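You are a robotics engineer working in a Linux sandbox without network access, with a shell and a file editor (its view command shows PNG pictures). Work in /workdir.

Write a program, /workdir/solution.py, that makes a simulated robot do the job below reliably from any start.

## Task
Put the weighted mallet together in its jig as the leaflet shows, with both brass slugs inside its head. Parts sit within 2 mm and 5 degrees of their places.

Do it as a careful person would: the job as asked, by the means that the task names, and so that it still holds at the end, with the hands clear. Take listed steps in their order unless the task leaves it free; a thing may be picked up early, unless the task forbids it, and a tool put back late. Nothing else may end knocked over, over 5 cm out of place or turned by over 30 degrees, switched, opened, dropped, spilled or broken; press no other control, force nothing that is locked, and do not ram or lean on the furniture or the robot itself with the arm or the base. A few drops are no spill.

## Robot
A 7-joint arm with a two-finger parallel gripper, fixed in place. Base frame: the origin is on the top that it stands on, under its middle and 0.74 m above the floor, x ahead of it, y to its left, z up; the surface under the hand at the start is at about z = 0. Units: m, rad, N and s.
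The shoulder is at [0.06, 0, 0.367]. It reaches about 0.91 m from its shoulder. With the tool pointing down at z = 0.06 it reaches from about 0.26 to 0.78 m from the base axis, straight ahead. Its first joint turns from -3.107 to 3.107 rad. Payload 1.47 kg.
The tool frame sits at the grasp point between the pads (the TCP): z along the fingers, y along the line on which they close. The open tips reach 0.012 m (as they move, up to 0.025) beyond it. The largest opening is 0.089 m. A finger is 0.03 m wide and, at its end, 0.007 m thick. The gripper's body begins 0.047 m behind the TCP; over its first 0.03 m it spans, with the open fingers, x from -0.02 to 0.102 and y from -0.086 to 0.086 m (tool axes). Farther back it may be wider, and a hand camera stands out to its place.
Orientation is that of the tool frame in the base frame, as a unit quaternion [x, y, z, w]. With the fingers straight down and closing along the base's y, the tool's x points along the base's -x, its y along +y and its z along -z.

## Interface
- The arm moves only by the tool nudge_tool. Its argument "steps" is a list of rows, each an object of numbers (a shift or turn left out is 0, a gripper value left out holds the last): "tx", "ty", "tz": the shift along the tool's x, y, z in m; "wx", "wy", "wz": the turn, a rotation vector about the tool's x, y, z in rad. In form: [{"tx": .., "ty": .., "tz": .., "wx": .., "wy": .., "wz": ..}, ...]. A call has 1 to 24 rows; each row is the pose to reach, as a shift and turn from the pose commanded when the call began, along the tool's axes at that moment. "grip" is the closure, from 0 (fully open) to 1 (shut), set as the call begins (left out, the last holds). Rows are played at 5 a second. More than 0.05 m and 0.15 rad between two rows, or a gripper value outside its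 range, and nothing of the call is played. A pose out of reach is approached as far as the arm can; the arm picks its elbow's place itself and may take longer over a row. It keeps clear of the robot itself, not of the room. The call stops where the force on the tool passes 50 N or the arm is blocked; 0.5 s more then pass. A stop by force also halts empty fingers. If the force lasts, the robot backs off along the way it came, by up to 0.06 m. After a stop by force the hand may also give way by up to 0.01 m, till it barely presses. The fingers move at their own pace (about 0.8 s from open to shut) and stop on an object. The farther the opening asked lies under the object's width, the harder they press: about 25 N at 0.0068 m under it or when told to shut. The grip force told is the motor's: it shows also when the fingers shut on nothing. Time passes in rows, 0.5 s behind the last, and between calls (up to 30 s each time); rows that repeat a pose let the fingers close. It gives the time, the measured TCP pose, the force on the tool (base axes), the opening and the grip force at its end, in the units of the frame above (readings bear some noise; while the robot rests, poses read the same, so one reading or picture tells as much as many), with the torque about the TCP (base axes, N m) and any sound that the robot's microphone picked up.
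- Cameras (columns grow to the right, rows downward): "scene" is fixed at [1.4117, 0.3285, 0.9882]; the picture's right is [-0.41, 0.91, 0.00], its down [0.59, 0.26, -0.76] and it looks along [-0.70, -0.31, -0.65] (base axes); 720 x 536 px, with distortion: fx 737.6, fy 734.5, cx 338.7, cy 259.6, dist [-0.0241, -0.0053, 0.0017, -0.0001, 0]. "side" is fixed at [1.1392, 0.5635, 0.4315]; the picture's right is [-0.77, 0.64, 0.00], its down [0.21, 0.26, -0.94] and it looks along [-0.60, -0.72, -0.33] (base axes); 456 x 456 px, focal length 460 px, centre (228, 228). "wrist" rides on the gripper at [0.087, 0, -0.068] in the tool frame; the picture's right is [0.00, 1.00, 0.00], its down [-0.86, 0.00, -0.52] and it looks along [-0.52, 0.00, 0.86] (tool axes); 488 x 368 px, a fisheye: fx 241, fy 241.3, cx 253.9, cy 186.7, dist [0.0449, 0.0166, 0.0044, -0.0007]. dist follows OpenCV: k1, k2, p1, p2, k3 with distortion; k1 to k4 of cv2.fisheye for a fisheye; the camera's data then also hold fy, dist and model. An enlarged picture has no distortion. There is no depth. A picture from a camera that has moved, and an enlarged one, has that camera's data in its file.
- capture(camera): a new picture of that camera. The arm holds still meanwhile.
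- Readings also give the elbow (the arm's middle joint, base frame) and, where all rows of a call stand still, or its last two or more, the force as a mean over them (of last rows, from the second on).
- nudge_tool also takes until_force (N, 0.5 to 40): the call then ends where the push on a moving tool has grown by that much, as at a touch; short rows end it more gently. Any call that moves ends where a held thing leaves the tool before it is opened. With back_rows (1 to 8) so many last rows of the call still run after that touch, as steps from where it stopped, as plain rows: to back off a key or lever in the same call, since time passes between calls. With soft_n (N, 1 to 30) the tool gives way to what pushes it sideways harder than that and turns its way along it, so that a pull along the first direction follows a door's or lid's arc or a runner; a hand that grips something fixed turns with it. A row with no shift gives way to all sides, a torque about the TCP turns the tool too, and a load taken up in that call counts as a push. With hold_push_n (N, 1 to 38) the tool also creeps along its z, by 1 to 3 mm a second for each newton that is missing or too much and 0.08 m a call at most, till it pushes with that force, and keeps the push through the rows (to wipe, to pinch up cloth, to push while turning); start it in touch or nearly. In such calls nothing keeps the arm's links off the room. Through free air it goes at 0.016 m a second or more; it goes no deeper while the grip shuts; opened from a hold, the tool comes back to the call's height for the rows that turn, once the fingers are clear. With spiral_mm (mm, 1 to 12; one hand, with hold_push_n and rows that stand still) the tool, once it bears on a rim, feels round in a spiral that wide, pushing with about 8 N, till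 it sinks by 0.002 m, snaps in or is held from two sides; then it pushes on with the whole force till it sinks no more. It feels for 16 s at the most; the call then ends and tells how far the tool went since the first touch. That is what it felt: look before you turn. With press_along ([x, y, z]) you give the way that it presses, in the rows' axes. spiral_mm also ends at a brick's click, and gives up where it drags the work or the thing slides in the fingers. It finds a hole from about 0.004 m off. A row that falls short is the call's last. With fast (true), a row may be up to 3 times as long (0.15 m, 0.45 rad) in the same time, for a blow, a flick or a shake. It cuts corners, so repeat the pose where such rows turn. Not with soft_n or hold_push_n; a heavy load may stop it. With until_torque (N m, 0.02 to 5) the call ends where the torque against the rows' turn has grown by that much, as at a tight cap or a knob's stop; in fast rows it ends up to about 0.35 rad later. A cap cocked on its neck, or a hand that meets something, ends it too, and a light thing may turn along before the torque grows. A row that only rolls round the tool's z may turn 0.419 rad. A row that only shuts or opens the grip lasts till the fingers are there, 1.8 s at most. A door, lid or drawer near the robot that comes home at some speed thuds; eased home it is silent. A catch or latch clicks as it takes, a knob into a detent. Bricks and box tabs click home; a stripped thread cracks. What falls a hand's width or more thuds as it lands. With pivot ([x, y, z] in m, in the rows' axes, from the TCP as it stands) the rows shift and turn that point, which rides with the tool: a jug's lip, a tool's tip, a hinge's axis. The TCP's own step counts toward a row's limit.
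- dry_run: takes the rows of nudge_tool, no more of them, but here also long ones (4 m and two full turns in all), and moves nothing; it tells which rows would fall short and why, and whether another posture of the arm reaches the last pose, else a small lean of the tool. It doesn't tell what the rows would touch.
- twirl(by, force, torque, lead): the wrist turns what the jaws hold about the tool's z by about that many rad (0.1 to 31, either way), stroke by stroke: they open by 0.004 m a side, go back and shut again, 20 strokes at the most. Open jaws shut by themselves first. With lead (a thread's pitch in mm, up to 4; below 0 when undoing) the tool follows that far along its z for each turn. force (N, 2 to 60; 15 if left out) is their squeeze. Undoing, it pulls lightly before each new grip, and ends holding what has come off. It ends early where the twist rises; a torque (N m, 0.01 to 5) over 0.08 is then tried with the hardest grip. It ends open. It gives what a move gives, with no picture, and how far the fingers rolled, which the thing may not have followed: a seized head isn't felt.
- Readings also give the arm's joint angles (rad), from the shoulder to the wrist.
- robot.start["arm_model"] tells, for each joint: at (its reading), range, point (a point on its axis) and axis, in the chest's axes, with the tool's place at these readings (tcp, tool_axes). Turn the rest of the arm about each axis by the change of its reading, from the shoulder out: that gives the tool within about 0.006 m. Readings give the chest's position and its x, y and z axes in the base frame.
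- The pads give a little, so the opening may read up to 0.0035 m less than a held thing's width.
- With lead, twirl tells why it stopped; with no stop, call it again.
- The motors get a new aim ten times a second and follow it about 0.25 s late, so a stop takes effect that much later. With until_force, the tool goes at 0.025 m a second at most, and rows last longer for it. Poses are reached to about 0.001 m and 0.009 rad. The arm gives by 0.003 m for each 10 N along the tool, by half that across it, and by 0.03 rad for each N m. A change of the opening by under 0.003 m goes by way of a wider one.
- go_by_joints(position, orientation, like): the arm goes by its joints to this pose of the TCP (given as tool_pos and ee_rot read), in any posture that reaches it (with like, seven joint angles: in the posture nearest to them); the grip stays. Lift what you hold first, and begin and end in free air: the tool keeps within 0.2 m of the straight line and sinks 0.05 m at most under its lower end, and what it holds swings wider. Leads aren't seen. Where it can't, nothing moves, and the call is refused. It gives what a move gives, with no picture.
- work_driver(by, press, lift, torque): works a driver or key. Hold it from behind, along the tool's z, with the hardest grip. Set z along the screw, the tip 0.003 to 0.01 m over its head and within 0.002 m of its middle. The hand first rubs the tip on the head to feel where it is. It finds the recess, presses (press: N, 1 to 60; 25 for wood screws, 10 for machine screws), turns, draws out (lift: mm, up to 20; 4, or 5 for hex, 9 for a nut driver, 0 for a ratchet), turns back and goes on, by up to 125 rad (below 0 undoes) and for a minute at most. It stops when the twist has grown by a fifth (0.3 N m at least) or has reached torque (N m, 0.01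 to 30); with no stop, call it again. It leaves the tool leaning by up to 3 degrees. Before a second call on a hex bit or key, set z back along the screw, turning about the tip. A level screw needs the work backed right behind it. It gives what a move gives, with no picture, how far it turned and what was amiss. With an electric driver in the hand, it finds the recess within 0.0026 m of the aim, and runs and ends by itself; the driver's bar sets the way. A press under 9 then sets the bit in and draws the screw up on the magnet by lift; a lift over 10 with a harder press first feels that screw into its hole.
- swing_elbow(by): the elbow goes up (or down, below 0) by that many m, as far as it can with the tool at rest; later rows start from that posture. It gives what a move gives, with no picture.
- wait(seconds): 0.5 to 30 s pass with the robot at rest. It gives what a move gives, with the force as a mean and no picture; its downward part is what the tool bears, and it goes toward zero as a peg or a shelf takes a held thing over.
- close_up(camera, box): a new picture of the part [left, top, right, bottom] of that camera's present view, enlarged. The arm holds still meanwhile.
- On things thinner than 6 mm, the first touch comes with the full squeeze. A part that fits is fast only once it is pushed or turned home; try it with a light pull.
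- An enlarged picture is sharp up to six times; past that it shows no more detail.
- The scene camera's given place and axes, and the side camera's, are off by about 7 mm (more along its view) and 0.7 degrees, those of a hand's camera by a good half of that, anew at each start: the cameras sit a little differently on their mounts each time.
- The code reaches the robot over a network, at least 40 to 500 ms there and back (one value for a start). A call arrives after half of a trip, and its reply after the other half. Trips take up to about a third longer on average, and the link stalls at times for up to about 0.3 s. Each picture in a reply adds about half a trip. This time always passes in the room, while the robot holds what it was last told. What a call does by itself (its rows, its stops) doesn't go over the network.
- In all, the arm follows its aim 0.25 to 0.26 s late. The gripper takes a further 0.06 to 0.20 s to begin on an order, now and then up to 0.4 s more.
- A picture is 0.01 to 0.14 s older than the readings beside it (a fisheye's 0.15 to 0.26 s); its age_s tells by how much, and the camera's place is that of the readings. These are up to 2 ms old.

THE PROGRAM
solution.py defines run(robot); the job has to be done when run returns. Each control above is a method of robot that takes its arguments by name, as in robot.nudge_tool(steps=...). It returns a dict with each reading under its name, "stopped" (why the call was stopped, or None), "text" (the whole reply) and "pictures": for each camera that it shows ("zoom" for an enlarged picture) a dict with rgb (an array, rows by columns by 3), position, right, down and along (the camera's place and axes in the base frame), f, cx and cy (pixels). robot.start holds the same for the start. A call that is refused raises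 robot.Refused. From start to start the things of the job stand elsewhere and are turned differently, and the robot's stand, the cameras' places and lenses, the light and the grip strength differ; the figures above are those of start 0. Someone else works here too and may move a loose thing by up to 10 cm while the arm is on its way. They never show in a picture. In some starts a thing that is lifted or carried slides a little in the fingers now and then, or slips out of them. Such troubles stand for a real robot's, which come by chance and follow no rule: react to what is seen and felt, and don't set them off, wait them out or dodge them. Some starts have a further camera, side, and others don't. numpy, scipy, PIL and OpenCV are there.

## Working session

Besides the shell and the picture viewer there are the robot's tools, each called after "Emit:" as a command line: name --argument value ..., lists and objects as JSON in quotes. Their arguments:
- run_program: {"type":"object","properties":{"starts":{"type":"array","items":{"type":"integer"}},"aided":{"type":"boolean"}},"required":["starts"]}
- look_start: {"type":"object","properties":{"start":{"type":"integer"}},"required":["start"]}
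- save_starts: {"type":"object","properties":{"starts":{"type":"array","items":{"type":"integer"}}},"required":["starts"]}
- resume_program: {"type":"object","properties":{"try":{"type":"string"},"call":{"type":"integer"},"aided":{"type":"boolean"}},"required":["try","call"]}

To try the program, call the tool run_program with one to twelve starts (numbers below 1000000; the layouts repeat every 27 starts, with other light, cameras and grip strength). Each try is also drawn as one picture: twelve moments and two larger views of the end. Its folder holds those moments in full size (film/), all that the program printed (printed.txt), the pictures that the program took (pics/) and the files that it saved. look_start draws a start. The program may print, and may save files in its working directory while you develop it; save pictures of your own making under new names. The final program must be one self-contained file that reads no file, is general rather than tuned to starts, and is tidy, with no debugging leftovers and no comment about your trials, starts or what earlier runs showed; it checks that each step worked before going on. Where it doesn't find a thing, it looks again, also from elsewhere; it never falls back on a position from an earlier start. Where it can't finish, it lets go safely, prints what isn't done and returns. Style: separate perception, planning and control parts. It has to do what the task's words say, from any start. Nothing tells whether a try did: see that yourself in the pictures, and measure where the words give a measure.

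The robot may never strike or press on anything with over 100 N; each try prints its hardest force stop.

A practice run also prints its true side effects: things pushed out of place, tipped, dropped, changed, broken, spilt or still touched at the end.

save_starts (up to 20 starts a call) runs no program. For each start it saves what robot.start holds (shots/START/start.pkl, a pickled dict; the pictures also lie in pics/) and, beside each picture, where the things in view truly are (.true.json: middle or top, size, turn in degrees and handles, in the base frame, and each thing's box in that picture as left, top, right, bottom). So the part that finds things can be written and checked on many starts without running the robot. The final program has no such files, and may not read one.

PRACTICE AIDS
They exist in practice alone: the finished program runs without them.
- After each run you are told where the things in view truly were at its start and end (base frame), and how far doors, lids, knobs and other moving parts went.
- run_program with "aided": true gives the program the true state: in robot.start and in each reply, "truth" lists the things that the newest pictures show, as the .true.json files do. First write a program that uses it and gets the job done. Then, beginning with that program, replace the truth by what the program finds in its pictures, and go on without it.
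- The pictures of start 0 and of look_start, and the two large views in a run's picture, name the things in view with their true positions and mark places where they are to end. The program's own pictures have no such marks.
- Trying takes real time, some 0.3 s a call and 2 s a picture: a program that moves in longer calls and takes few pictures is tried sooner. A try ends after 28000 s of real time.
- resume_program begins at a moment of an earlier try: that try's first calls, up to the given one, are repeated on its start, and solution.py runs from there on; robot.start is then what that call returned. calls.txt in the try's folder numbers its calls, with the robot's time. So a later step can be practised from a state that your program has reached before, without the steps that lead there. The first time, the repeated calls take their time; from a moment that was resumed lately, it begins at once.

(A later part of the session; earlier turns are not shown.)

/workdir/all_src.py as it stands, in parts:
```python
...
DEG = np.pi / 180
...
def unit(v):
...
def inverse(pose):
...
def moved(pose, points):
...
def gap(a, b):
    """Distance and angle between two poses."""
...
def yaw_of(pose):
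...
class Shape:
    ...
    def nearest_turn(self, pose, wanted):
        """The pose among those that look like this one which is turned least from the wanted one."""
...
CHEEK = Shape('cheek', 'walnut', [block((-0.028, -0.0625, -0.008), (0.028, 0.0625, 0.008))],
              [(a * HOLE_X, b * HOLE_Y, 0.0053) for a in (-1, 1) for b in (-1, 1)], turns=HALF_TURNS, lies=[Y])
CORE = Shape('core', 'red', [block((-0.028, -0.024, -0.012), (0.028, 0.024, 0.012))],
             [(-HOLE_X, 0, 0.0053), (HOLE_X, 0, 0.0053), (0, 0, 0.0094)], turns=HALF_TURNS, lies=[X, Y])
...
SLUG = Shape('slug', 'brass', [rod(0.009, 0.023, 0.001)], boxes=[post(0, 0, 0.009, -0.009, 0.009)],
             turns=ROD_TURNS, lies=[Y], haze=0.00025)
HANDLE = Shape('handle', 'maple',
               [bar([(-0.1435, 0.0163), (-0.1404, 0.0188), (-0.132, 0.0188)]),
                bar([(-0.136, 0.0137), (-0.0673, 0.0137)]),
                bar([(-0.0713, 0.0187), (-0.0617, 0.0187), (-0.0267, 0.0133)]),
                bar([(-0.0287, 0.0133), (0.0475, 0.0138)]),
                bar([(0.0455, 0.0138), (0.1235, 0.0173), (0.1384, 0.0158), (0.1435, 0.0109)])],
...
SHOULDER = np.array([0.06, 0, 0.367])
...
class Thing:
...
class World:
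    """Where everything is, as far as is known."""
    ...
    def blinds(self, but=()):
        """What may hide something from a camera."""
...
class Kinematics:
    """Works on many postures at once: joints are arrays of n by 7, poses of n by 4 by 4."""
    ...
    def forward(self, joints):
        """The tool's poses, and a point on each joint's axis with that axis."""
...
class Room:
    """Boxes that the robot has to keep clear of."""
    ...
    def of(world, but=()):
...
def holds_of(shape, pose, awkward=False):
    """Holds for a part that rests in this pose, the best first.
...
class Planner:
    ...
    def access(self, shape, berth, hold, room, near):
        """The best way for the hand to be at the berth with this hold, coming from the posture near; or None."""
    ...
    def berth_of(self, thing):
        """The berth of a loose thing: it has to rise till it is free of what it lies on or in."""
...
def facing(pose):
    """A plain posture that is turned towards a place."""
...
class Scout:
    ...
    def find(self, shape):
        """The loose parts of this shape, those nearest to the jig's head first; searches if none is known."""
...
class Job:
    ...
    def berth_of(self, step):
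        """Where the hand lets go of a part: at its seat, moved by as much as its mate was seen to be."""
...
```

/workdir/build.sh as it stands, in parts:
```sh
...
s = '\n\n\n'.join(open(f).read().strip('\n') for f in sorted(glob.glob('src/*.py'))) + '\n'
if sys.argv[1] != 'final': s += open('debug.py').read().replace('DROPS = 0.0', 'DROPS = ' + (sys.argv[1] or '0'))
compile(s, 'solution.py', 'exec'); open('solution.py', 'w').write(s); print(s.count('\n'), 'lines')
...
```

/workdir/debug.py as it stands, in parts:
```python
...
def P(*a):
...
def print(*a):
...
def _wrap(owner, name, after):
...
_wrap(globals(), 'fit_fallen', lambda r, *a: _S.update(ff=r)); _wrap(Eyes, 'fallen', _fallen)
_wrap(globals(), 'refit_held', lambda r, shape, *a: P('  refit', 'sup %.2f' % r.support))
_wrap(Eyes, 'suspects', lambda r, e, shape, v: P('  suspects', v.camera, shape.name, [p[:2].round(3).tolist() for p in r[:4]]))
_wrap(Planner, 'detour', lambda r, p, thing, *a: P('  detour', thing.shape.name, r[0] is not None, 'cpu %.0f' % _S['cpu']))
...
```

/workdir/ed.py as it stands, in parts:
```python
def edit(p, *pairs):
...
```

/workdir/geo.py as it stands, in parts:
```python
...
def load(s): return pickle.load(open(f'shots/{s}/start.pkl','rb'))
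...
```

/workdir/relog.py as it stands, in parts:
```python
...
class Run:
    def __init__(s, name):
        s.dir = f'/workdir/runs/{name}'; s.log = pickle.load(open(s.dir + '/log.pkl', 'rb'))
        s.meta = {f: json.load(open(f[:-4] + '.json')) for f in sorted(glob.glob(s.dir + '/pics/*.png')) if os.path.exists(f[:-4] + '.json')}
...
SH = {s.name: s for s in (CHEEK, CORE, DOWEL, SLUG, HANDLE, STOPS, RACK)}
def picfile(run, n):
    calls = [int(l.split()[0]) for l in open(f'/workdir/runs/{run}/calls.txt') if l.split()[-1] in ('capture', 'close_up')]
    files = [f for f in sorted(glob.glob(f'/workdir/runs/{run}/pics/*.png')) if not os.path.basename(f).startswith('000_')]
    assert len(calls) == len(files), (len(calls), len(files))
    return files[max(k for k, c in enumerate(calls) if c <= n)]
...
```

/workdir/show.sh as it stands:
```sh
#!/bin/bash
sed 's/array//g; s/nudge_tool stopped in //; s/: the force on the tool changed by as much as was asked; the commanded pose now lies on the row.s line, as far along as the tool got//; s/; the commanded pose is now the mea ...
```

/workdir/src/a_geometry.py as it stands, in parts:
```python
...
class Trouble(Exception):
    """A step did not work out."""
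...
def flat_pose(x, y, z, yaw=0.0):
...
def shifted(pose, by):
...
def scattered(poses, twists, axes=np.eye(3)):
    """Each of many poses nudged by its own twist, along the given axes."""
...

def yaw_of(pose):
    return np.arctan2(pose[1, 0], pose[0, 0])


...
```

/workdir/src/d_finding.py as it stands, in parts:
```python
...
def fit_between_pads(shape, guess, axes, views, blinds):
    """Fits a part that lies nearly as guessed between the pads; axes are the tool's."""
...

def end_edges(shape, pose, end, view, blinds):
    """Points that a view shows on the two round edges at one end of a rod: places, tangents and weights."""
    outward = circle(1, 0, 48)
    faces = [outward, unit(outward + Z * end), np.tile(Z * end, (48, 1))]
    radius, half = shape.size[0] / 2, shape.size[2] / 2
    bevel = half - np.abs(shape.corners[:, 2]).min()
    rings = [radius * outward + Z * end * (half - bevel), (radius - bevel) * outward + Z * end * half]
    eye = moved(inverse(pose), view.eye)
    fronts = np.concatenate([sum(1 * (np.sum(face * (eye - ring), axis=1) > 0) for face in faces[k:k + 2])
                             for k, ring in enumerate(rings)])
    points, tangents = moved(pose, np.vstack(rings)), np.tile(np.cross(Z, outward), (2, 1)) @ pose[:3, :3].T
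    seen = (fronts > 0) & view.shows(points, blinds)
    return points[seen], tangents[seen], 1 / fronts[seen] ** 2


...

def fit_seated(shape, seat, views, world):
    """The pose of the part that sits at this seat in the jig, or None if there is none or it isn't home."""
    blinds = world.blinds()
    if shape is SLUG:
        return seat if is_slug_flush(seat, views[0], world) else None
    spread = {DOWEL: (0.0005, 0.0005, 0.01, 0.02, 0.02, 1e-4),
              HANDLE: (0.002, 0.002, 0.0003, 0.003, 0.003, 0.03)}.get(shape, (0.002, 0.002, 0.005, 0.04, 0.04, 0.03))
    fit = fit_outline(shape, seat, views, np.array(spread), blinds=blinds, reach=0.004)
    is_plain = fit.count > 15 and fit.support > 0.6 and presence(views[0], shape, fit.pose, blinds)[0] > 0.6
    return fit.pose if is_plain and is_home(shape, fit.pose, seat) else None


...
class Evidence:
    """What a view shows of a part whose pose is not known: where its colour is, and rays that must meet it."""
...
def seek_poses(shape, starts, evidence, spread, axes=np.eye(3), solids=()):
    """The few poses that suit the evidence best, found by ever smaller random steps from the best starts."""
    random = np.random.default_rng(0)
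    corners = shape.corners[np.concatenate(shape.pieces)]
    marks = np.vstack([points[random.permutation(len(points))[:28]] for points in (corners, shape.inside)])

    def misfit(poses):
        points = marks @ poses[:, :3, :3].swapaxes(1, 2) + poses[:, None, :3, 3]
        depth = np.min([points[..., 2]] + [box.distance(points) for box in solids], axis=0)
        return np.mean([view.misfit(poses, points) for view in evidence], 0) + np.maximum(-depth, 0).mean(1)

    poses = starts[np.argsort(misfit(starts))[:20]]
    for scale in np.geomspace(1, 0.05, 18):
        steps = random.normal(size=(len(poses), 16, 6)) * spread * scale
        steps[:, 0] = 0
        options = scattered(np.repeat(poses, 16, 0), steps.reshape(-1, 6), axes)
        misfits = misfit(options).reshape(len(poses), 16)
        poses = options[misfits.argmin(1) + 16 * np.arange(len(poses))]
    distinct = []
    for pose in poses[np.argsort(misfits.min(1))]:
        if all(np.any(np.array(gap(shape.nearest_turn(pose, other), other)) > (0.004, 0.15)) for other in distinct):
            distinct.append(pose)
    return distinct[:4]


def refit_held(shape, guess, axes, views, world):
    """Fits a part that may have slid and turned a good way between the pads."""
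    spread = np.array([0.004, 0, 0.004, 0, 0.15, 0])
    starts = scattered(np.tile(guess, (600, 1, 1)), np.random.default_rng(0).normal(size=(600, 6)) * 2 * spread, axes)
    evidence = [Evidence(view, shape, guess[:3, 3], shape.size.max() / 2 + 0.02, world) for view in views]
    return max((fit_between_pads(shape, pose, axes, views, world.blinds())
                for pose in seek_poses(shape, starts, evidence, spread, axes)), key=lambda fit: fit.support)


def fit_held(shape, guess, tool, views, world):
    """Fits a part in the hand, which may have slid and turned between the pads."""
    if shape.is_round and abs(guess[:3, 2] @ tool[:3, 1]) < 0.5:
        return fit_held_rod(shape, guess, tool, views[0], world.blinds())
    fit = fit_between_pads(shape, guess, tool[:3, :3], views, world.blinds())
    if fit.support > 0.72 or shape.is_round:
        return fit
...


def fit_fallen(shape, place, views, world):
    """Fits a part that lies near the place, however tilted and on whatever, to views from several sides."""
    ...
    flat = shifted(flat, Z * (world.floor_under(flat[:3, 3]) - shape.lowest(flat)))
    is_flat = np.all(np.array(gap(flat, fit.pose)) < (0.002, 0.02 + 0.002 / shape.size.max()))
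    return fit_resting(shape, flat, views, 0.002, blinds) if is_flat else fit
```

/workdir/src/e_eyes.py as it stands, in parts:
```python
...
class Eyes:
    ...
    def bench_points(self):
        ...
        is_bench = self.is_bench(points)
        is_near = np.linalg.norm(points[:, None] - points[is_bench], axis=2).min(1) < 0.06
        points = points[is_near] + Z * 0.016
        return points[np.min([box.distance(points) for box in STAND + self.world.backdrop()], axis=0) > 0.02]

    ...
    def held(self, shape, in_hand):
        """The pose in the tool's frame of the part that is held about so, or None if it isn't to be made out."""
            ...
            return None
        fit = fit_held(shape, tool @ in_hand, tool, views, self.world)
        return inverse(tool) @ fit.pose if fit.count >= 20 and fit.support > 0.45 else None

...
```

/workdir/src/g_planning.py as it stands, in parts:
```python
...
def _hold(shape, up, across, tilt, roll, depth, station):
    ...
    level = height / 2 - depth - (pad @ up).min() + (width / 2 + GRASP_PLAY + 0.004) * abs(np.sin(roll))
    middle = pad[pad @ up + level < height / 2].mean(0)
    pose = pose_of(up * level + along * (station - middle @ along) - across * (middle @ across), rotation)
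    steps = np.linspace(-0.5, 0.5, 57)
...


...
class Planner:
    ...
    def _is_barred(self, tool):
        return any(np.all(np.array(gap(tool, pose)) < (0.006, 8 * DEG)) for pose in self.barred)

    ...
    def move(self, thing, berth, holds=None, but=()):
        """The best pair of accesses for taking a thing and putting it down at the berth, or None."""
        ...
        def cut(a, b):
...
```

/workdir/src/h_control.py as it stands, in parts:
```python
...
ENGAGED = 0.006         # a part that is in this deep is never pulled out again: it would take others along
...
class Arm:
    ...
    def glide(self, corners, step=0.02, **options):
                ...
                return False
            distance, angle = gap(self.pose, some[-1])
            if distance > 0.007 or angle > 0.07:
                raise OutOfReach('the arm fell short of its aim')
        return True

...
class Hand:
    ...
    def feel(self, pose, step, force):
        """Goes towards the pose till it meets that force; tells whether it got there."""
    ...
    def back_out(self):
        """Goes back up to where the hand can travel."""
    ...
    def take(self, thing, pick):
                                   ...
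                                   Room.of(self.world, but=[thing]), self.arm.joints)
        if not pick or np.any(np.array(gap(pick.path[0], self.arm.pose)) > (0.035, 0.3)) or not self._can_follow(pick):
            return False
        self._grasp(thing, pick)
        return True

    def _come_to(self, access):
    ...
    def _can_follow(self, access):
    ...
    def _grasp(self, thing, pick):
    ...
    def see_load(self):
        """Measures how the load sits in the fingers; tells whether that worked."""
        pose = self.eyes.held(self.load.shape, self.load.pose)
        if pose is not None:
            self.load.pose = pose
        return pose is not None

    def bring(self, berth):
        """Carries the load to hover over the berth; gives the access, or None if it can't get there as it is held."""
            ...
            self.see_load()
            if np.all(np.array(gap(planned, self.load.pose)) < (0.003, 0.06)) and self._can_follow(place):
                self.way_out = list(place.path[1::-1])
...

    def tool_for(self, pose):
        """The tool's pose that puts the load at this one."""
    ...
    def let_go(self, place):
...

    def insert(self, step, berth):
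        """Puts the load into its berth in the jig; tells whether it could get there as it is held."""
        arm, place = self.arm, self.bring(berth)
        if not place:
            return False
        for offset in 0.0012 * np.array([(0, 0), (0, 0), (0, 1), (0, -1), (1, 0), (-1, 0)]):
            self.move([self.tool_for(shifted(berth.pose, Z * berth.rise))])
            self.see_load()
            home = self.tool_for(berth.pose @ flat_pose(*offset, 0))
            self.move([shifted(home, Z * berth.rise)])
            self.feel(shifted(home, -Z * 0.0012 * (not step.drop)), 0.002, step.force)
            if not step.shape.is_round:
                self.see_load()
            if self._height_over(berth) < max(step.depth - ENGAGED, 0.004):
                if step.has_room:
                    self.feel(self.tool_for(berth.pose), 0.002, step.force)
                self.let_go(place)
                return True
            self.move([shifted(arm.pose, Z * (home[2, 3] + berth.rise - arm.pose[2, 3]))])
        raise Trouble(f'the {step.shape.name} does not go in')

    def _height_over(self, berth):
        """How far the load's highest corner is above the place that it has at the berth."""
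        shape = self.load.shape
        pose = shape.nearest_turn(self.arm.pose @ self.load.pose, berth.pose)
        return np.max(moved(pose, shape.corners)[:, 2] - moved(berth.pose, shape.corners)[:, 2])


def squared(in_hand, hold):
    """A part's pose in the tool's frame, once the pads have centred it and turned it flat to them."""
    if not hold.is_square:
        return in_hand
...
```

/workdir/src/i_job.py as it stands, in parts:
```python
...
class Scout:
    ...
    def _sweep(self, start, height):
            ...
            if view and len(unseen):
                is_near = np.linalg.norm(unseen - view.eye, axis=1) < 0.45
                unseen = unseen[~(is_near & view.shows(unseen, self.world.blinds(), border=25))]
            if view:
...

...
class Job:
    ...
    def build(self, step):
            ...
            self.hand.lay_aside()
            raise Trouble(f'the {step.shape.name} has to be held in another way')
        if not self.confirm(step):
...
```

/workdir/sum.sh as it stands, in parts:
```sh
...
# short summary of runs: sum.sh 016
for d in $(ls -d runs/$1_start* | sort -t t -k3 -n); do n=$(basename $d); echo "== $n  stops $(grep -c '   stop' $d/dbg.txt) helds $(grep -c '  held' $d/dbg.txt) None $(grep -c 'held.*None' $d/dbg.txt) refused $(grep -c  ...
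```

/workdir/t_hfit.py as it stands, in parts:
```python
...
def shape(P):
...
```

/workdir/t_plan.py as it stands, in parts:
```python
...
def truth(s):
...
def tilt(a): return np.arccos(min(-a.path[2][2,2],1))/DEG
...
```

View /workdir/v/tv.png

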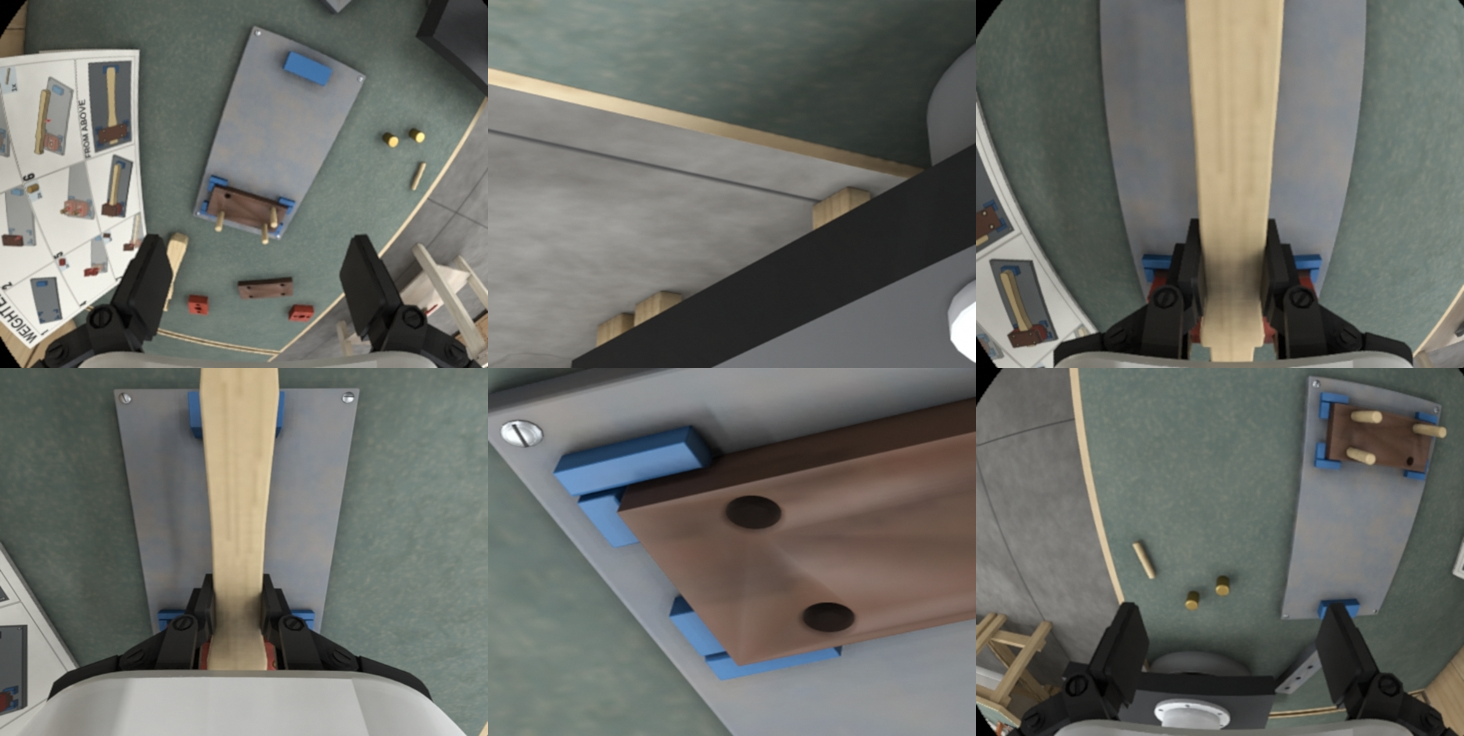

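```bash
cd /workdir && sed -i "s/files = \[f for f in sorted(glob.glob(f'\/workdir\/runs\/{run}\/pics\/\*.png'))/files = [f for f in sorted(glob.glob(f'\/workdir\/runs\/{run}\/pics\/*.png'), key=lambda f: int(os.path.basename(f).split('_')[0]))/" relog.py && ls runs/017_start16/pics | head -8 | tr '\n' ' '; cat > t_gap.py <<'E'
from relog import *
for d in sorted(glob.glob(f'runs/{sys.argv[1]}_start*')):
    log = pickle.load(open(d + '/log.pkl', 'rb')); txt = open(d + '/dbg.txt').read()
    S = [e for e in log if e['tag'] == 'seated']
    off = lambda e: ((inverse(e['guess']) @ SH[e['shape']].nearest_turn(e['pose'], e['guess']))[:2, 3] * 1e3).round(1)
    last = {}
    for e in S:
        if gap(e['guess'], e['pose'])[0] > 0: last[e['shape'], tuple(e['guess'][:3, 3].round(3))] = e
    o = {s: [off(e) for (n, _), e in last.items() if n == s] for s in ('cheek', 'core', 'handle')}
    if len(o['core']) < 2: continue
    part = txt[txt.rfind('take handle True'):]; part = part[:part.find('seated handle')]
    print(d[5:], 'cheek', o['cheek'][0], 'cores', o['core'][0], o['core'][1], 'gap %.1f' % (29 + o['core'][1][1] - o['core'][0][1]), 'handle stops', part.count('   stop'), o['handle'], 'top', o['cheek'][1:], 'stops', txt[txt.rfind('take cheek True'):].count('   stop'))
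E
python3 t_gap.py '01[67]' | sed 's/array//g'; for s in 13 2; do ./show.sh 017_start$s 150 | grep -B3 -A4 'handle is not seen'; done
```

```text
000_scene.json 000_scene.png 000_side.json 000_side.png 000_wrist.json 000_wrist.png 005_wrist.json 005_wrist.png 016_start0 cheek [ 0.6 -0.5] cores [ 0.6 -0.9] [-0.3 -0.6] gap 29.3 handle stops 5 [([0. , 0.1])] top [([-0.9, -0.3])] stops 0
016_start11 cheek [ 0.5 -0.2] cores [ 1.1 -0.2] [ 0.3 -0. ] gap 29.2 handle stops 1 [([-0.3,  0.9])] top [([-1.1,  0.7])] stops 0
016_start3 cheek [ 0.6 -0.8] cores [-0.4 -1.5] [-0.1 -1.1] gap 29.4 handle stops 2 [([-0.4, -0.1])] top [([-0.4,  0.2])] stops 0
016_start4 cheek [-0.1 -0.6] cores [-0.5 -0.7] [-0.4 -1.2] gap 28.5 handle stops 1 [([ 0.3, -0.5])] top [([-1. , -0.1])] stops 0
016_start5 cheek [-0.6 -0.3] cores [-1.5 -0.7] [-1.  -0.2] gap 29.5 handle stops 2 [([ 0.1, -0.5])] top [([-0.8,  0.1])] stops 0
016_start7 cheek [-0.8  0.4] cores [-0.9  0.5] [-0.6  0.2] gap 28.7 handle stops 2 [([1.3, 0.6])] top [([0.4, 0.8])] stops 0
016_start9 cheek [ 0.  -0.4] cores [-0.6  0.1] [ 0.  -0.1] gap 28.8 handle stops 0 [([-1.1,  0.7])] top [([-0. ,  0.1])] stops 0
017_start10 cheek [-0.3 -0.6] cores [-0.7 -0.9] [-0.5 -0.5] gap 29.4 handle stops 1 [([-0.3,  0.2])] top [([-0.3, -0. ])] stops 0
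017_start12 cheek [-0.2 -0.1] cores [-0.7 -0.1] [-0.1 -0.1] gap 29.0 handle stops 1 [([0.7, 0.6])] top [([-0.8,  0.8])] stops 0
017_start13 cheek [-0.4 -0.1] cores [-1.  -0.1] [-0.2  0.4] gap 29.5 handle stops 2 [([-0.1,  0.6])] top [([-0.3, -1. ])] stops 0
017_start15 cheek [-0.2  0.5] cores [-0.6  0.4] [-0.2  1.1] gap 29.7 handle stops 1 [([ 0. , -0.2])] top [([-0.1, -0. ])] stops 0
017_start16 cheek [ 0.3 -0.2] cores [-0.1 -0.2] [-0.7 -0.1] gap 29.1 handle stops 40 [([ 0.5, -0.6])] top [([ 0.2, -0. ])] stops 0
017_start17 cheek [-0.3 -0.4] cores [-0.5 -0.6] [-1.1 -0.8] gap 28.8 handle stops 3 [([-0.3, -0.3])] top [([0.5, 0.5])] stops 1
017_start18 cheek [-0.5 -0.2] cores [-0.5 -0.4] [-0.6 -0.2] gap 29.2 handle stops 1 [([0. , 0.1])] top [([-0.6,  0.5])] stops 0
017_start19 cheek [-0.5  0. ] cores [-1.6 -0.8] [-0.3 -0.2] gap 29.6 handle stops 1 [([-0.7, -0.2])] top [([-2. , -0.7])] stops 0
017_start2 cheek [0.3 0.9] cores [-0.5  1.2] [-0.   0.9] gap 28.7 handle stops 1 [([1.4, 0.6])] top [([-0.1,  0.8])] stops 0
017_start6 cheek [0.1 0.7] cores [0.1 0.5] [-0.1  1.1] gap 29.6 handle stops 1 [([0.5, 0.4])] top [([-0.3,  0.5])] stops 1
344 491s held sup 0.67 n 121 2.1 0.3 -2.5 -3.7 e 2.2 2.6 0. 
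345 496s release at 100.7 0.9 40.2 F 2.3 1.5 -1.3
349 499s seated handle False sup 0.95 n 193 -0.5 -1.8 -0.2 1.1 -0.9 2. 
349 499s !! handle: the handle is not seen to be home
355 504s seated handle False sup 0.99 n 237 -0.8 -2.2 -0. 0.5 -0.5 3.1
360 508s seated handle False sup 0.99 n 230 -1. -2.6 0. -0.9 1.3 2.7
366 514s seated handle False sup 1.00 n 184 -1. -2. -0. 0.8 -0.6 2.4
369 518s suspects wrist handle -0.009 -0.498 0.289 -0.039
315 456s stop row 3 F 0.3 0.1 -0.2
315 456s release at 103.8 1. 40.7 F 0.3 0.1 -0.2
319 460s seated handle False sup 0.98 n 265 -1.6 0.4 -0.1 0.9 1. -2.4
319 460s !! handle: the handle is not seen to be home
325 466s seated handle True sup 0.95 n 224 -1.5 0.6 0.1 0. 0.7 -2.5
331 480s measure True sup 0.98 n 415 e 0. 0.8 -0. 
337 492s take cheek True tilt 40 w 55.8 cost 1.2 
342 496s held sup 0.78 n 340 -0.4 -0.8 -0.1 9.5 e 1.4 0.7 -0.4
```

```bash
cd /workdir && cat > t_blk.py <<'E'
from relog import *
import collections
rows = collections.defaultdict(list)
for d in sorted(glob.glob('runs/017_start*')):
    log = pickle.load(open(d + '/log.pkl', 'rb')); base = None
    # camera bias of this run: mean error of the seated parts and of measures
    bias = np.mean([e['pose'][:3, 3] - min([t['centre'] for t in e['truth'] if t['name'].endswith(e['shape'])], key=lambda c: np.linalg.norm(c - e['pose'][:3, 3])) for e in log if e['tag'] == 'seated' and 0 < gap(e['guess'], e['pose'])[0] < 0.002], 0)
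    for e in log:
        if e['tag'] == 'measure': base = None; k = 0
        if e['tag'] == 'held' and e['shape'] in ('cheek', 'core', 'handle'):
            k += 1
            if base is None: base = inverse(e['tool']) @ e['guess']
            if k > 2: continue
            g = e['tool'] @ base; t = min([t for t in e['truth'] if t['name'].endswith(e['shape'])], key=lambda t: np.linalg.norm(t['centre'] - g[:3, 3]))
            y = e['tool'][:3, 1]; x = unit(np.cross(y, Z)); B = np.array([x, y, Z])
            eg, ef = (B @ (p[:3, 3] - t['centre'] - bias * (1, 1, 0)) * 1e3 for p in (g, e['pose']))
            sh = SH[e['shape']]; ch = np.linalg.norm(moved(g, sh.corners) - moved(e['pose'], sh.corners), axis=1).max() * 1e3
            dy = lambda p: ((yaw_of(p) / DEG - t['yaw'] + 90) % 180 - 90)
            if np.linalg.norm(eg) < 2.2: rows[e['shape'], k].append(np.r_[eg, ef, ch])
            else: print(d, e['n'], e['shape'], eg.round(1), ef.round(1), round(ch, 1))
for key, r in sorted(rows.items()):
    r = np.array(r); print(key, len(r), 'guess mean', r[:, :3].mean(0).round(1), 'rms', np.sqrt((r[:, :3] ** 2).mean(0)).round(2), '| fit mean', r[:, 3:6].mean(0).round(1), 'rms', np.sqrt((r[:, 3:6] ** 2).mean(0)).round(2), '| change', np.percentile(r[:, 6], (50, 90, 100)).round(1))
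E
python3 t_blk.py
```

```text
runs/017_start12 188 core [ 0.   0.2 14.9] [1.  0.2 0.4] 21.1
runs/017_start16 615 core [-1.7  0.   3.1] [ 0.  -0.5  0. ] 4.1
runs/017_start16 618 core [-1.4 -0.1  3.2] [ 0.  -0.6  0.4] 3.8
runs/017_start19 60 cheek [-0.3  3.4 -0.1] [0.4 3.3 0.4] 1.0
runs/017_start19 64 cheek [-0.5  4.2  0.7] [0.1 4.1 0.6] 0.7
runs/017_start19 269 core [ 5.4  0.7 -0.6] [ 4.   0.5 -0.1] 1.7
runs/017_start19 272 core [ 4.8 -0.1 -0.4] [ 3.5 -0.4 -0. ] 1.5
runs/017_start19 294 core [ 1.2 -4.4  0.1] [ 0.5 -3.6 -0.1] 1.2
runs/017_start19 297 core [ 0.5 -3.7  0.1] [ 0.  -2.7 -0. ] 1.2
runs/017_start19 462 handle [-3.1 -0.1  1.3] [-4.   0.1  1. ] 1.1
runs/017_start19 466 handle [-3.5 -0.6  1.1] [-4.3 -0.3  0.8] 1.2
runs/017_start19 490 cheek [0.  4.2 0.6] [0.3 4.2 0.1] 0.7
runs/017_start19 494 cheek [-0.5  3.5  0.9] [-0.1  3.5  0.9] 0.5
runs/017_start6 55 cheek [0.4 0.8 3.6] [-0.3 -0.   0.4] 3.9
runs/017_start6 59 cheek [0.4 0.3 3.3] [ 0.1 -0.2 -0. ] 3.8
runs/017_start6 361 handle [-1.4  0.   5.8] [-0.8 -0.6  0.7] 5.9
('cheek', 1) 19 guess mean [0.2 0.  0.1] rms [0.6  0.44 0.31] | fit mean [ 0.4  0.1 -0. ] rms [0.55 0.24 0.34] | change [0.9 1.3 1.7]
('cheek', 2) 19 guess mean [ 0.  -0.2 -0. ] rms [0.65 0.67 0.36] | fit mean [ 0.2 -0.1 -0.1] rms [0.44 0.42 0.43] | change [0.8 1.3 1.5]
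('core', 1) 18 guess mean [ 0.2  0.1 -0. ] rms [0.84 0.45 0.33] | fit mean [ 0.6  0.1 -0.1] rms [0.78 0.37 0.34] | change [1.  1.7 1.9]
('core', 2) 18 guess mean [ 0.1  0.  -0.1] rms [0.8  0.53 0.37] | fit mean [ 0.5  0.1 -0.2] rms [0.61 0.51 0.31] | change [1.1 1.6 1.7]
('handle', 1) 10 guess mean [-0.2  0.1  0.1] rms [1.   0.45 0.22] | fit mean [-0.7  0.   0. ] rms [0.75 0.49 0.66] | change [1.5 2.4 3.8]
('handle', 2) 9 guess mean [ 0.  -0.1  0.1] rms [1.11 0.45 0.38] | fit mean [-0.5 -0.1 -0. ] rms [0.59 0.53 0.43] | change [2.1 2.7 3.1]
```

```bash
cd /workdir && cat > /tmp/e3.py <<'E'
import sys; sys.path.insert(0, '/workdir')
from ed import *
cut('src/d_finding.py', 'def end_edges', 'def fit_seated', '')
cut('src/d_finding.py', 'def fit_held(shape', 'def fit_fallen', '''def fit_held(shape, guess, axes, views, world):
    """Fits a part in the hand, which may have slid and turned between the pads."""
    fit = fit_between_pads(shape, guess, axes, views, world.blinds())
    if fit.support > 0.72:
        return fit
    spread = np.array([0.004, 0, 0.004, 0, 0.15, 0])
    starts = scattered(np.tile(guess, (600, 1, 1)), np.random.default_rng(0).normal(size=(600, 6)) * 2 * spread, axes)
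    evidence = [Evidence(view, shape, guess[:3, 3], shape.size.max() / 2 + 0.02, world) for view in views]
    other = max((fit_between_pads(shape, pose, axes, views, world.blinds())
                 for pose in seek_poses(shape, starts, evidence, spread, axes)), key=lambda option: option.support)
    return other if other.support > fit.support + 0.08 else fit


''')
cut('src/d_finding.py', 'def refit_held', 'def fit_held(shape', '')
edit('src/e_eyes.py', ('fit_held(shape, tool @ in_hand, tool, views, self.world)', 'fit_held(shape, tool @ in_hand, tool[:3, :3], views, self.world)'))
edit('src/h_control.py',
('''        """Measures how the load sits in the fingers; tells whether that worked."""
        pose = self.eyes.held(self.load.shape, self.load.pose)
        if pose is not None:
            self.load.pose = pose
        return pose is not None
''', '''        """Measures how the load sits in the fingers. A rod can only slide along itself, which does no harm."""
        pose = None if self.load.shape.is_round else self.eyes.held(self.load.shape, self.load.pose)
        if pose is not None:
            self.load.pose = pose
'''),
('''        if not pick or np.any(np.array(gap(pick.path[0], self.arm.pose)) > (0.035, 0.3)) or not self._can_follow(pick):
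            return False
        self._grasp(thing, pick)
        return True
''', '''        if pick and not is_near(pick.path[0], self.arm.pose, 0.035, 0.3):
            self._come_to(pick)
        if not pick or not self._can_follow(pick):
            return False
        self._grasp(thing, pick)
        return True
'''),
('if np.all(np.array(gap(planned, self.load.pose)) < (0.003, 0.06)) and self._can_follow(place):', 'if is_near(planned, self.load.pose, 0.003, 0.06) and self._can_follow(place):'),
('''            distance, angle = gap(self.pose, some[-1])
            if distance > 0.007 or angle > 0.07:
''', '''            if not is_near(self.pose, some[-1], 0.007, 0.07):
'''))
cut('src/h_control.py', '    def insert(self', '    def _height_over', '''    def insert(self, step, berth):
        """Puts the load into its berth in the jig; tells whether it went in as it is held."""
        arm, place = self.arm, self.bring(berth)
        if not place:
            return False
        for offset in 0.0012 * np.array([(0, 0), (0, 0), (0, 1), (0, -1), (1, 0), (-1, 0)]):
            self.move([self.tool_for(shifted(berth.pose, Z * berth.rise))])
            self.see_load()
            home = self.tool_for(berth.pose @ flat_pose(*offset, 0))
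            self.move([shifted(home, Z * berth.rise)])
            self._push_in(step, home, berth.pose[:3, 1])
            self.see_load()
            if self._height_over(berth) < max(step.depth - ENGAGED, 0.004):
                if step.has_room:
                    self.feel(self.tool_for(berth.pose), 0.002, step.force)
                self.let_go(place)
                return True
            self.move([shifted(arm.pose, Z * (home[2, 3] + berth.rise - arm.pose[2, 3]))])
        self.back_out()
        return False

    def _push_in(self, step, home, across):
        """Pushes the load down. One that goes between loose neighbours is rocked, if need be, to edge them apart."""
        goal = shifted(home, -Z * 0.0012 * (not step.drop))
        self.feel(goal, 0.002, step.force)
        if step.has_room and self.arm.pose[2, 3] > home[2, 3] + 0.004:
            self.move([shifted(self.arm.pose, side * 0.0025 * across - Z * 0.0006 * (k + 1))
                       for k, side in enumerate((0, 1, -1, 1, -1, 0))], 0.0013)
            self.feel(goal, 0.002, step.force)

''')
edit('src/a_geometry.py', ('''def yaw_of(pose):''', '''def is_near(a, b, distance, angle):
    """Whether two poses lie within that distance and that angle of each other."""
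    return bool(np.all(np.array(gap(a, b)) < (distance, angle)))


def yaw_of(pose):'''))
edit('src/d_finding.py',
('''        if all(np.any(np.array(gap(shape.nearest_turn(pose, other), other)) > (0.004, 0.15)) for other in distinct):''',
 '''        if not any(is_near(shape.nearest_turn(pose, other), other, 0.004, 0.15) for other in distinct):'''),
('''    is_flat = np.all(np.array(gap(flat, fit.pose)) < (0.002, 0.02 + 0.002 / shape.size.max()))
''', '''    is_flat = is_near(flat, fit.pose, 0.002, 0.02 + 0.002 / shape.size.max())
'''))
edit('src/g_planning.py',
('any(np.all(np.array(gap(tool, pose)) < (0.006, 8 * DEG)) for pose in self.barred)', 'any(is_near(tool, pose, 0.006, 8 * DEG) for pose in self.barred)'),
('''    middle = pad[pad @ up + level < height / 2].mean(0)
''', '''    beside = pad[pad @ up + level < height / 2]
    if not len(beside):
        return None
    middle = beside.mean(0)
'''))
edit('src/e_eyes.py', ('''        is_near = np.linalg.norm(points[:, None] - points[is_bench], axis=2).min(1) < 0.06
        points = points[is_near] + Z * 0.016
''', '''        points = points[np.linalg.norm(points[:, None] - points[is_bench], axis=2).min(1) < 0.06] + Z * 0.016
'''))
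edit('src/i_job.py',
('''                is_near = np.linalg.norm(unseen - view.eye, axis=1) < 0.45
                unseen = unseen[~(is_near & ''', '''                is_close = np.linalg.norm(unseen - view.eye, axis=1) < 0.45
                unseen = unseen[~(is_close & '''),
("raise Trouble(f'the {step.shape.name} has to be held in another way')", "raise Trouble(f'the {step.shape.name} does not go in as it is held')"))
edit('debug.py', ("_wrap(globals(), 'refit_held', lambda r, shape, *a: P('  refit', 'sup %.2f' % r.support))\n", ''))
E
python3 /tmp/e3.py; grep -n "is_near" src/*.py | cut -c1-100; ./build.sh 0; cat t_plan.py | head -40
```

```text
src/a_geometry.py:100:def is_near(a, b, distance, angle):
src/d_finding.py:327:        if not any(is_near(shape.nearest_turn(pose, other), other, 0.004, 0.15)
src/d_finding.py:371:    is_flat = is_near(flat, fit.pose, 0.002, 0.02 + 0.002 / shape.size.max())
src/g_planning.py:145:        return any(is_near(tool, pose, 0.006, 8 * DEG) for pose in self.barred
src/h_control.py:58:            if not is_near(self.pose, some[-1], 0.007, 0.07):
src/h_control.py:165:        if pick and not is_near(pick.path[0], self.arm.pose, 0.035, 0.3):
src/h_control.py:227:            if is_near(planned, self.load.pose, 0.003, 0.06) and self._can_foll
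2500 lines
from dev import *
fix = pickle.load(open('v/fix.pkl','rb'))
def truth(s):
    T = {}
    for f in glob.glob(f'shots/{s}/pics/*.true.json'):
        for t in json.load(open(f))['things']: T[(t['name'].split()[-1], tuple(t['centre']))] = t
    return T
SH = {s.name: s for s in PART_COUNTS}
def world_of(s):
    T = truth(s); W = World(); jig = fix[s][0]; W.jig = flat_pose(*jig[:2,3], 0, round(yaw_of(jig)/DEG/45)*45*DEG); W.backdrop_doubt = 0.008; W.cruise_level = 0.072
    W.wall = W.jig @ flat_pose(0, 0.45, 0, 0); W.leaflet = fix[s][1] if s != 19 and s != 5 else W.jig @ flat_pose(.1, .3, 0, 0)
    for (n, c), t in T.items():
        if n == 'leaflet': W.leaflet = flat_pose(c[0], c[1], 0, t['yaw']*DEG)
        if n in SH: W.loose.append(Thing(SH[n], flat_pose(*c, t['yaw']*DEG), 0.001))
    d = np.array([t.position for t in W.loose if t.shape is DOWEL]); w = np.linalg.svd(d-d.mean(0))[2][0]
    W.rack = Thing(RACK, flat_pose(*d.mean(0)[:2], 0.011, np.arctan2(w[1], w[0])), 0.001)
    return W
def tilt(a): return np.arccos(min(-a.path[2][2,2],1))/DEG
LIE = 'lie' in sys.argv
if __name__ == '__main__':
  for s in [int(a) for a in sys.argv[1:] if a.isdigit()] or range(20):
    st = load(s); W = world_of(s); P = Planner(Kinematics(st), W); q = np.array(st['joint angles']); line = f'{s}:'; t0 = time.time(); rng = np.random.default_rng(s)
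    for step in STEPS:
        shape = step.shape; c = W.loose_of(shape)
        if not c: line += ' none'; continue
        th = c[0]; goal = W.jig @ pose_of(step.place); berth = step.berth(goal)
        if LIE and shape.is_round:
            th.pose = W.jig @ flat_pose(rng.uniform(.07, .2), rng.uniform(-.07, .07), JIG_TOP + shape.size[0]/2, rng.uniform(0, 6.3)) @ pose_of(rotation=shape.rests[1])
        if LIE and not shape.is_round: W.loose.remove(th); th.pose = goal; W.built.append(th); continue
        plan = P.move(th, berth); tag = ''
        if plan is None:
            first, spot = P.detour(th, berth, lambda p: np.ones(len(p), bool))
            if first:
                tag = f'[via t{tilt(first[0]):.0f} sq{first[0].hold.is_square:d}]'; th.pose = spot.pose; plan = P.move(th, berth)
        if plan is None: line += f' {shape.name[:2]}:FAIL{tag}{th.position[:2].round(2)}'
        else:
            a, b = plan
            r1 = P.route(q, a.joints, hand_balls(a.hold.opening)); r2 = P.route(a.joints, b.joints, np.vstack([hand_balls(a.hold.width), part_balls(shape, inverse(a.hold.pose))]), [th]); q = b.joints
            line += f' {shape.name[:2]}{tag}:{tilt(a):.0f}>{tilt(b):.0f}/{a.hold.cost+a.cost+b.cost:.0f}' + ''.join('X' if r is None else '' for r in (r1, r2))
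        W.loose.remove(th); th.pose = goal; W.built.append(th)
```

```bash
cd /workdir && cat > t_far.py <<'E'
from t_plan import *
st = load(8); K = Kinematics(st)
if 'info' in sys.argv:
    print('range', np.c_[K.low, K.high].round(2).tolist())
    for q3 in (K.low[3], K.low[3] + .1, K.low[3] + .2, 0.3, .5, .7):
        t, p, a = K.forward(np.array([0, 1, 0, q3, 0, 0, 0.])); print(round(q3, 2), np.linalg.norm(p[0, 5] - p[0, 1]).round(4), np.linalg.norm(t[0, :3, 3] - p[0, 1]).round(4), np.linalg.norm(t[0, :3, 3] - p[0, 5]).round(4))
    far = sorted([(round(float(np.linalg.norm(np.array(c[:2]) - SHOULDER[:2])), 3), s, n) for s in range(20) for (n, c), t in truth(s).items() if n in SH])[::-1]; print(far[:14])
for shape in (CORE, CHEEK, HANDLE, SLUG):
    if shape.name not in sys.argv: continue
    for r in (0.78, 0.82, 0.85, 0.88, 0.90, 0.92):
        line = f'{shape.name} {r}:'
        for yaw in (0, 10, 20, 30, 45, 60, 75, 90) if shape is not SLUG else (0,):
            W = World(); W.cruise_level = 0.072; W.jig = flat_pose(0.3, -0.4, 0, 0); th = Thing(shape, flat_pose(0.06 + r, 0, shape.size[2] / 2, yaw * DEG), 0.001); W.loose = [th]
            P = Planner(K, W); room = Room.of(W, but=[th]); src = P.berth_of(th); res = '-'
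            for h in holds_of(shape, th.pose, awkward=True):
                a = P.access(shape, src, h, room, facing(th.pose))
                if a: res = f'{tilt(a):.0f}' + 'r' * (not h.is_square); break
            line += f' {res:>4}'
        print(line)
E
python3 t_far.py info core cheek handle slug 2>&1 | grep -v Warn
```

```text
range [[-3.05, 3.05], [-2.02, 2.06], [-3.05, 3.05], [-0.05, 3.16], [-3.05, 3.05], [-1.66, 3.11], [-3.05, 3.05]]
-0.05 0.6323 0.8832 0.2582
0.05 0.6388 0.8918 0.2582
0.15 0.6436 0.8985 0.2582
0.3 0.6479 0.9048 0.2582
0.5 0.6479 0.9061 0.2582
0.7 0.6415 0.8994 0.2582
[(0.82, 17, 'core'), (0.819, 10, 'core'), (0.819, 9, 'core'), (0.818, 11, 'dowel'), (0.816, 2, 'core'), (0.814, 4, 'core'), (0.808, 0, 'handle'), (0.807, 8, 'core'), (0.805, 18, 'core'), (0.801, 2, 'cheek'), (0.794, 18, 'cheek'), (0.792, 19, 'core'), (0.791, 16, 'core'), (0.791, 3, 'handle')]
core 0.78:   20   20   20   20   30   20   20   20
core 0.82:   30   30   30   40   60   40   30   30
core 0.85:   50   50   50   60    -   60   50   50
core 0.88:    -    -    -    -    -    -    -    -
core 0.9:    -    -    -    -    -    -    -    -
core 0.92:    -    -    -    -    -    -    -    -
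cheek 0.78:  15r  15r  15r   40   30   20   20   20
cheek 0.82:    -    -    -    -   40   40   40   30
cheek 0.85:    -    -    -    -    -   40   40   40
cheek 0.88:    -    -    -    -    -    -   50   50
cheek 0.9:    -    -    -    -    -    -    -    -
cheek 0.92:    -    -    -    -    -    -    -    -
handle 0.78:   20   20   20   20   30  25r  25r  15r
handle 0.82:   30   30   30   40   50  29r    -    -
handle 0.85:   40   40   50   60    -    -    -    -
handle 0.88:    -    -    -    -    -    -    -    -
handle 0.9:    -    -    -    -    -    -    -    -
handle 0.92:    -    -    -    -    -    -    -    -
slug 0.78:   20
slug 0.82:   30
slug 0.85:   50
slug 0.88:    -
slug 0.9:    -
slug 0.92:    -
```

```bash
cd /workdir && sed -n 241,256p runs/017_start8/calls.txt; grep -n -B2 -A2 "did not close" runs/017_start8/dbg.txt | cut -c1-200; ls runs/017_start8/film | tr '\n' ' '; grep -h "did not close\|met something" runs/01[367]*/dbg.txt; python3 - <<'E'
from relog import *
# how did other things get moved by "someone"? compare first scan with later measure
for d in sorted(glob.glob('runs/01[367]_start*')):
    s = int(d.split('start')[1]); log = pickle.load(open(d + '/log.pkl', 'rb')); txt = open(d + '/dbg.txt').read()
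    T = {}
    for f in glob.glob(f'shots/{s}/pics/*.true.json'):
        for t in json.load(open(f))['things']: T[(t['name'].split()[-1], tuple(t['centre']))] = t
    for e in log:
        if e['tag'] == 'measure':
            c = [np.array(c) for (n, c) in T if n == e['shape']]
            p = e['pose'][:3, 3]; q = min(c, key=lambda c: np.linalg.norm(c - p))
            if 0.01 < np.linalg.norm((p - q)[:2]) < 0.11 and abs(e['pose'][2,2]) > .9:
                print(d[5:], e['n'], e['shape'], 'from r %.3f to r %.3f' % (np.linalg.norm(q[:2] - SHOULDER[:2]), np.linalg.norm(p[:2] - SHOULDER[:2])), 'by %.3f' % np.linalg.norm((p - q)[:2]))
E
```

```text
241 392.9 s nudge_tool
242 395.2 s go_by_joints
243 397.4 s go_by_joints
244 398.6 s wait
245 398.9 s capture
246 400.3 s close_up
247 401.1 s dry_run
248 402.2 s nudge_tool
249 406.2 s nudge_tool
250 407.6 s nudge_tool
251 409.2 s nudge_tool
252 410.9 s nudge_tool
253 413.5 s nudge_tool
254 416.2 s go_by_joints
255 417.5 s wait
256 418.8 s nudge_tool
61-[240 386s]   seated core True sup 0.94 n 270 [ 1.1 -1.  -0.3 -7.   5.1  0.5]
62-[246 399s]   measure True sup 0.91 n 361 e [-1.4  0.1 -0. ]
63:[252 411s] !! left core: the fingers did not close on the core
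64-[259 419s] scan wrist cpu 2.8 +core[0.864, 0.411] e[-0.5  0.1 -0. ] +handle[0.684, 0.134] e[-0.6  1.  -0. ] -core
65-[259 419s]   suspects wrist core []
00_0s.png 01_30s.png 02_53s.png 03_89s.png 04_115s.png 05_147s.png 06_184s.png 07_232s.png 08_286s.png 09_381s.png 10_491s.png 11_634s.png [355 453s] !! left slug: the fingers did not close on the slug
[252 411s] !! left core: the fingers did not close on the core
013_start2 365 slug from r 0.322 to r 0.385 by 0.063
016_start11 87 cheek from r 0.184 to r 0.192 by 0.011
016_start4 83 cheek from r 0.605 to r 0.534 by 0.075
017_start19 378 slug from r 0.416 to r 0.486 by 0.079
017_start6 346 handle from r 0.714 to r 0.711 by 0.013
017_start6 410 cheek from r 0.687 to r 0.679 by 0.018
```

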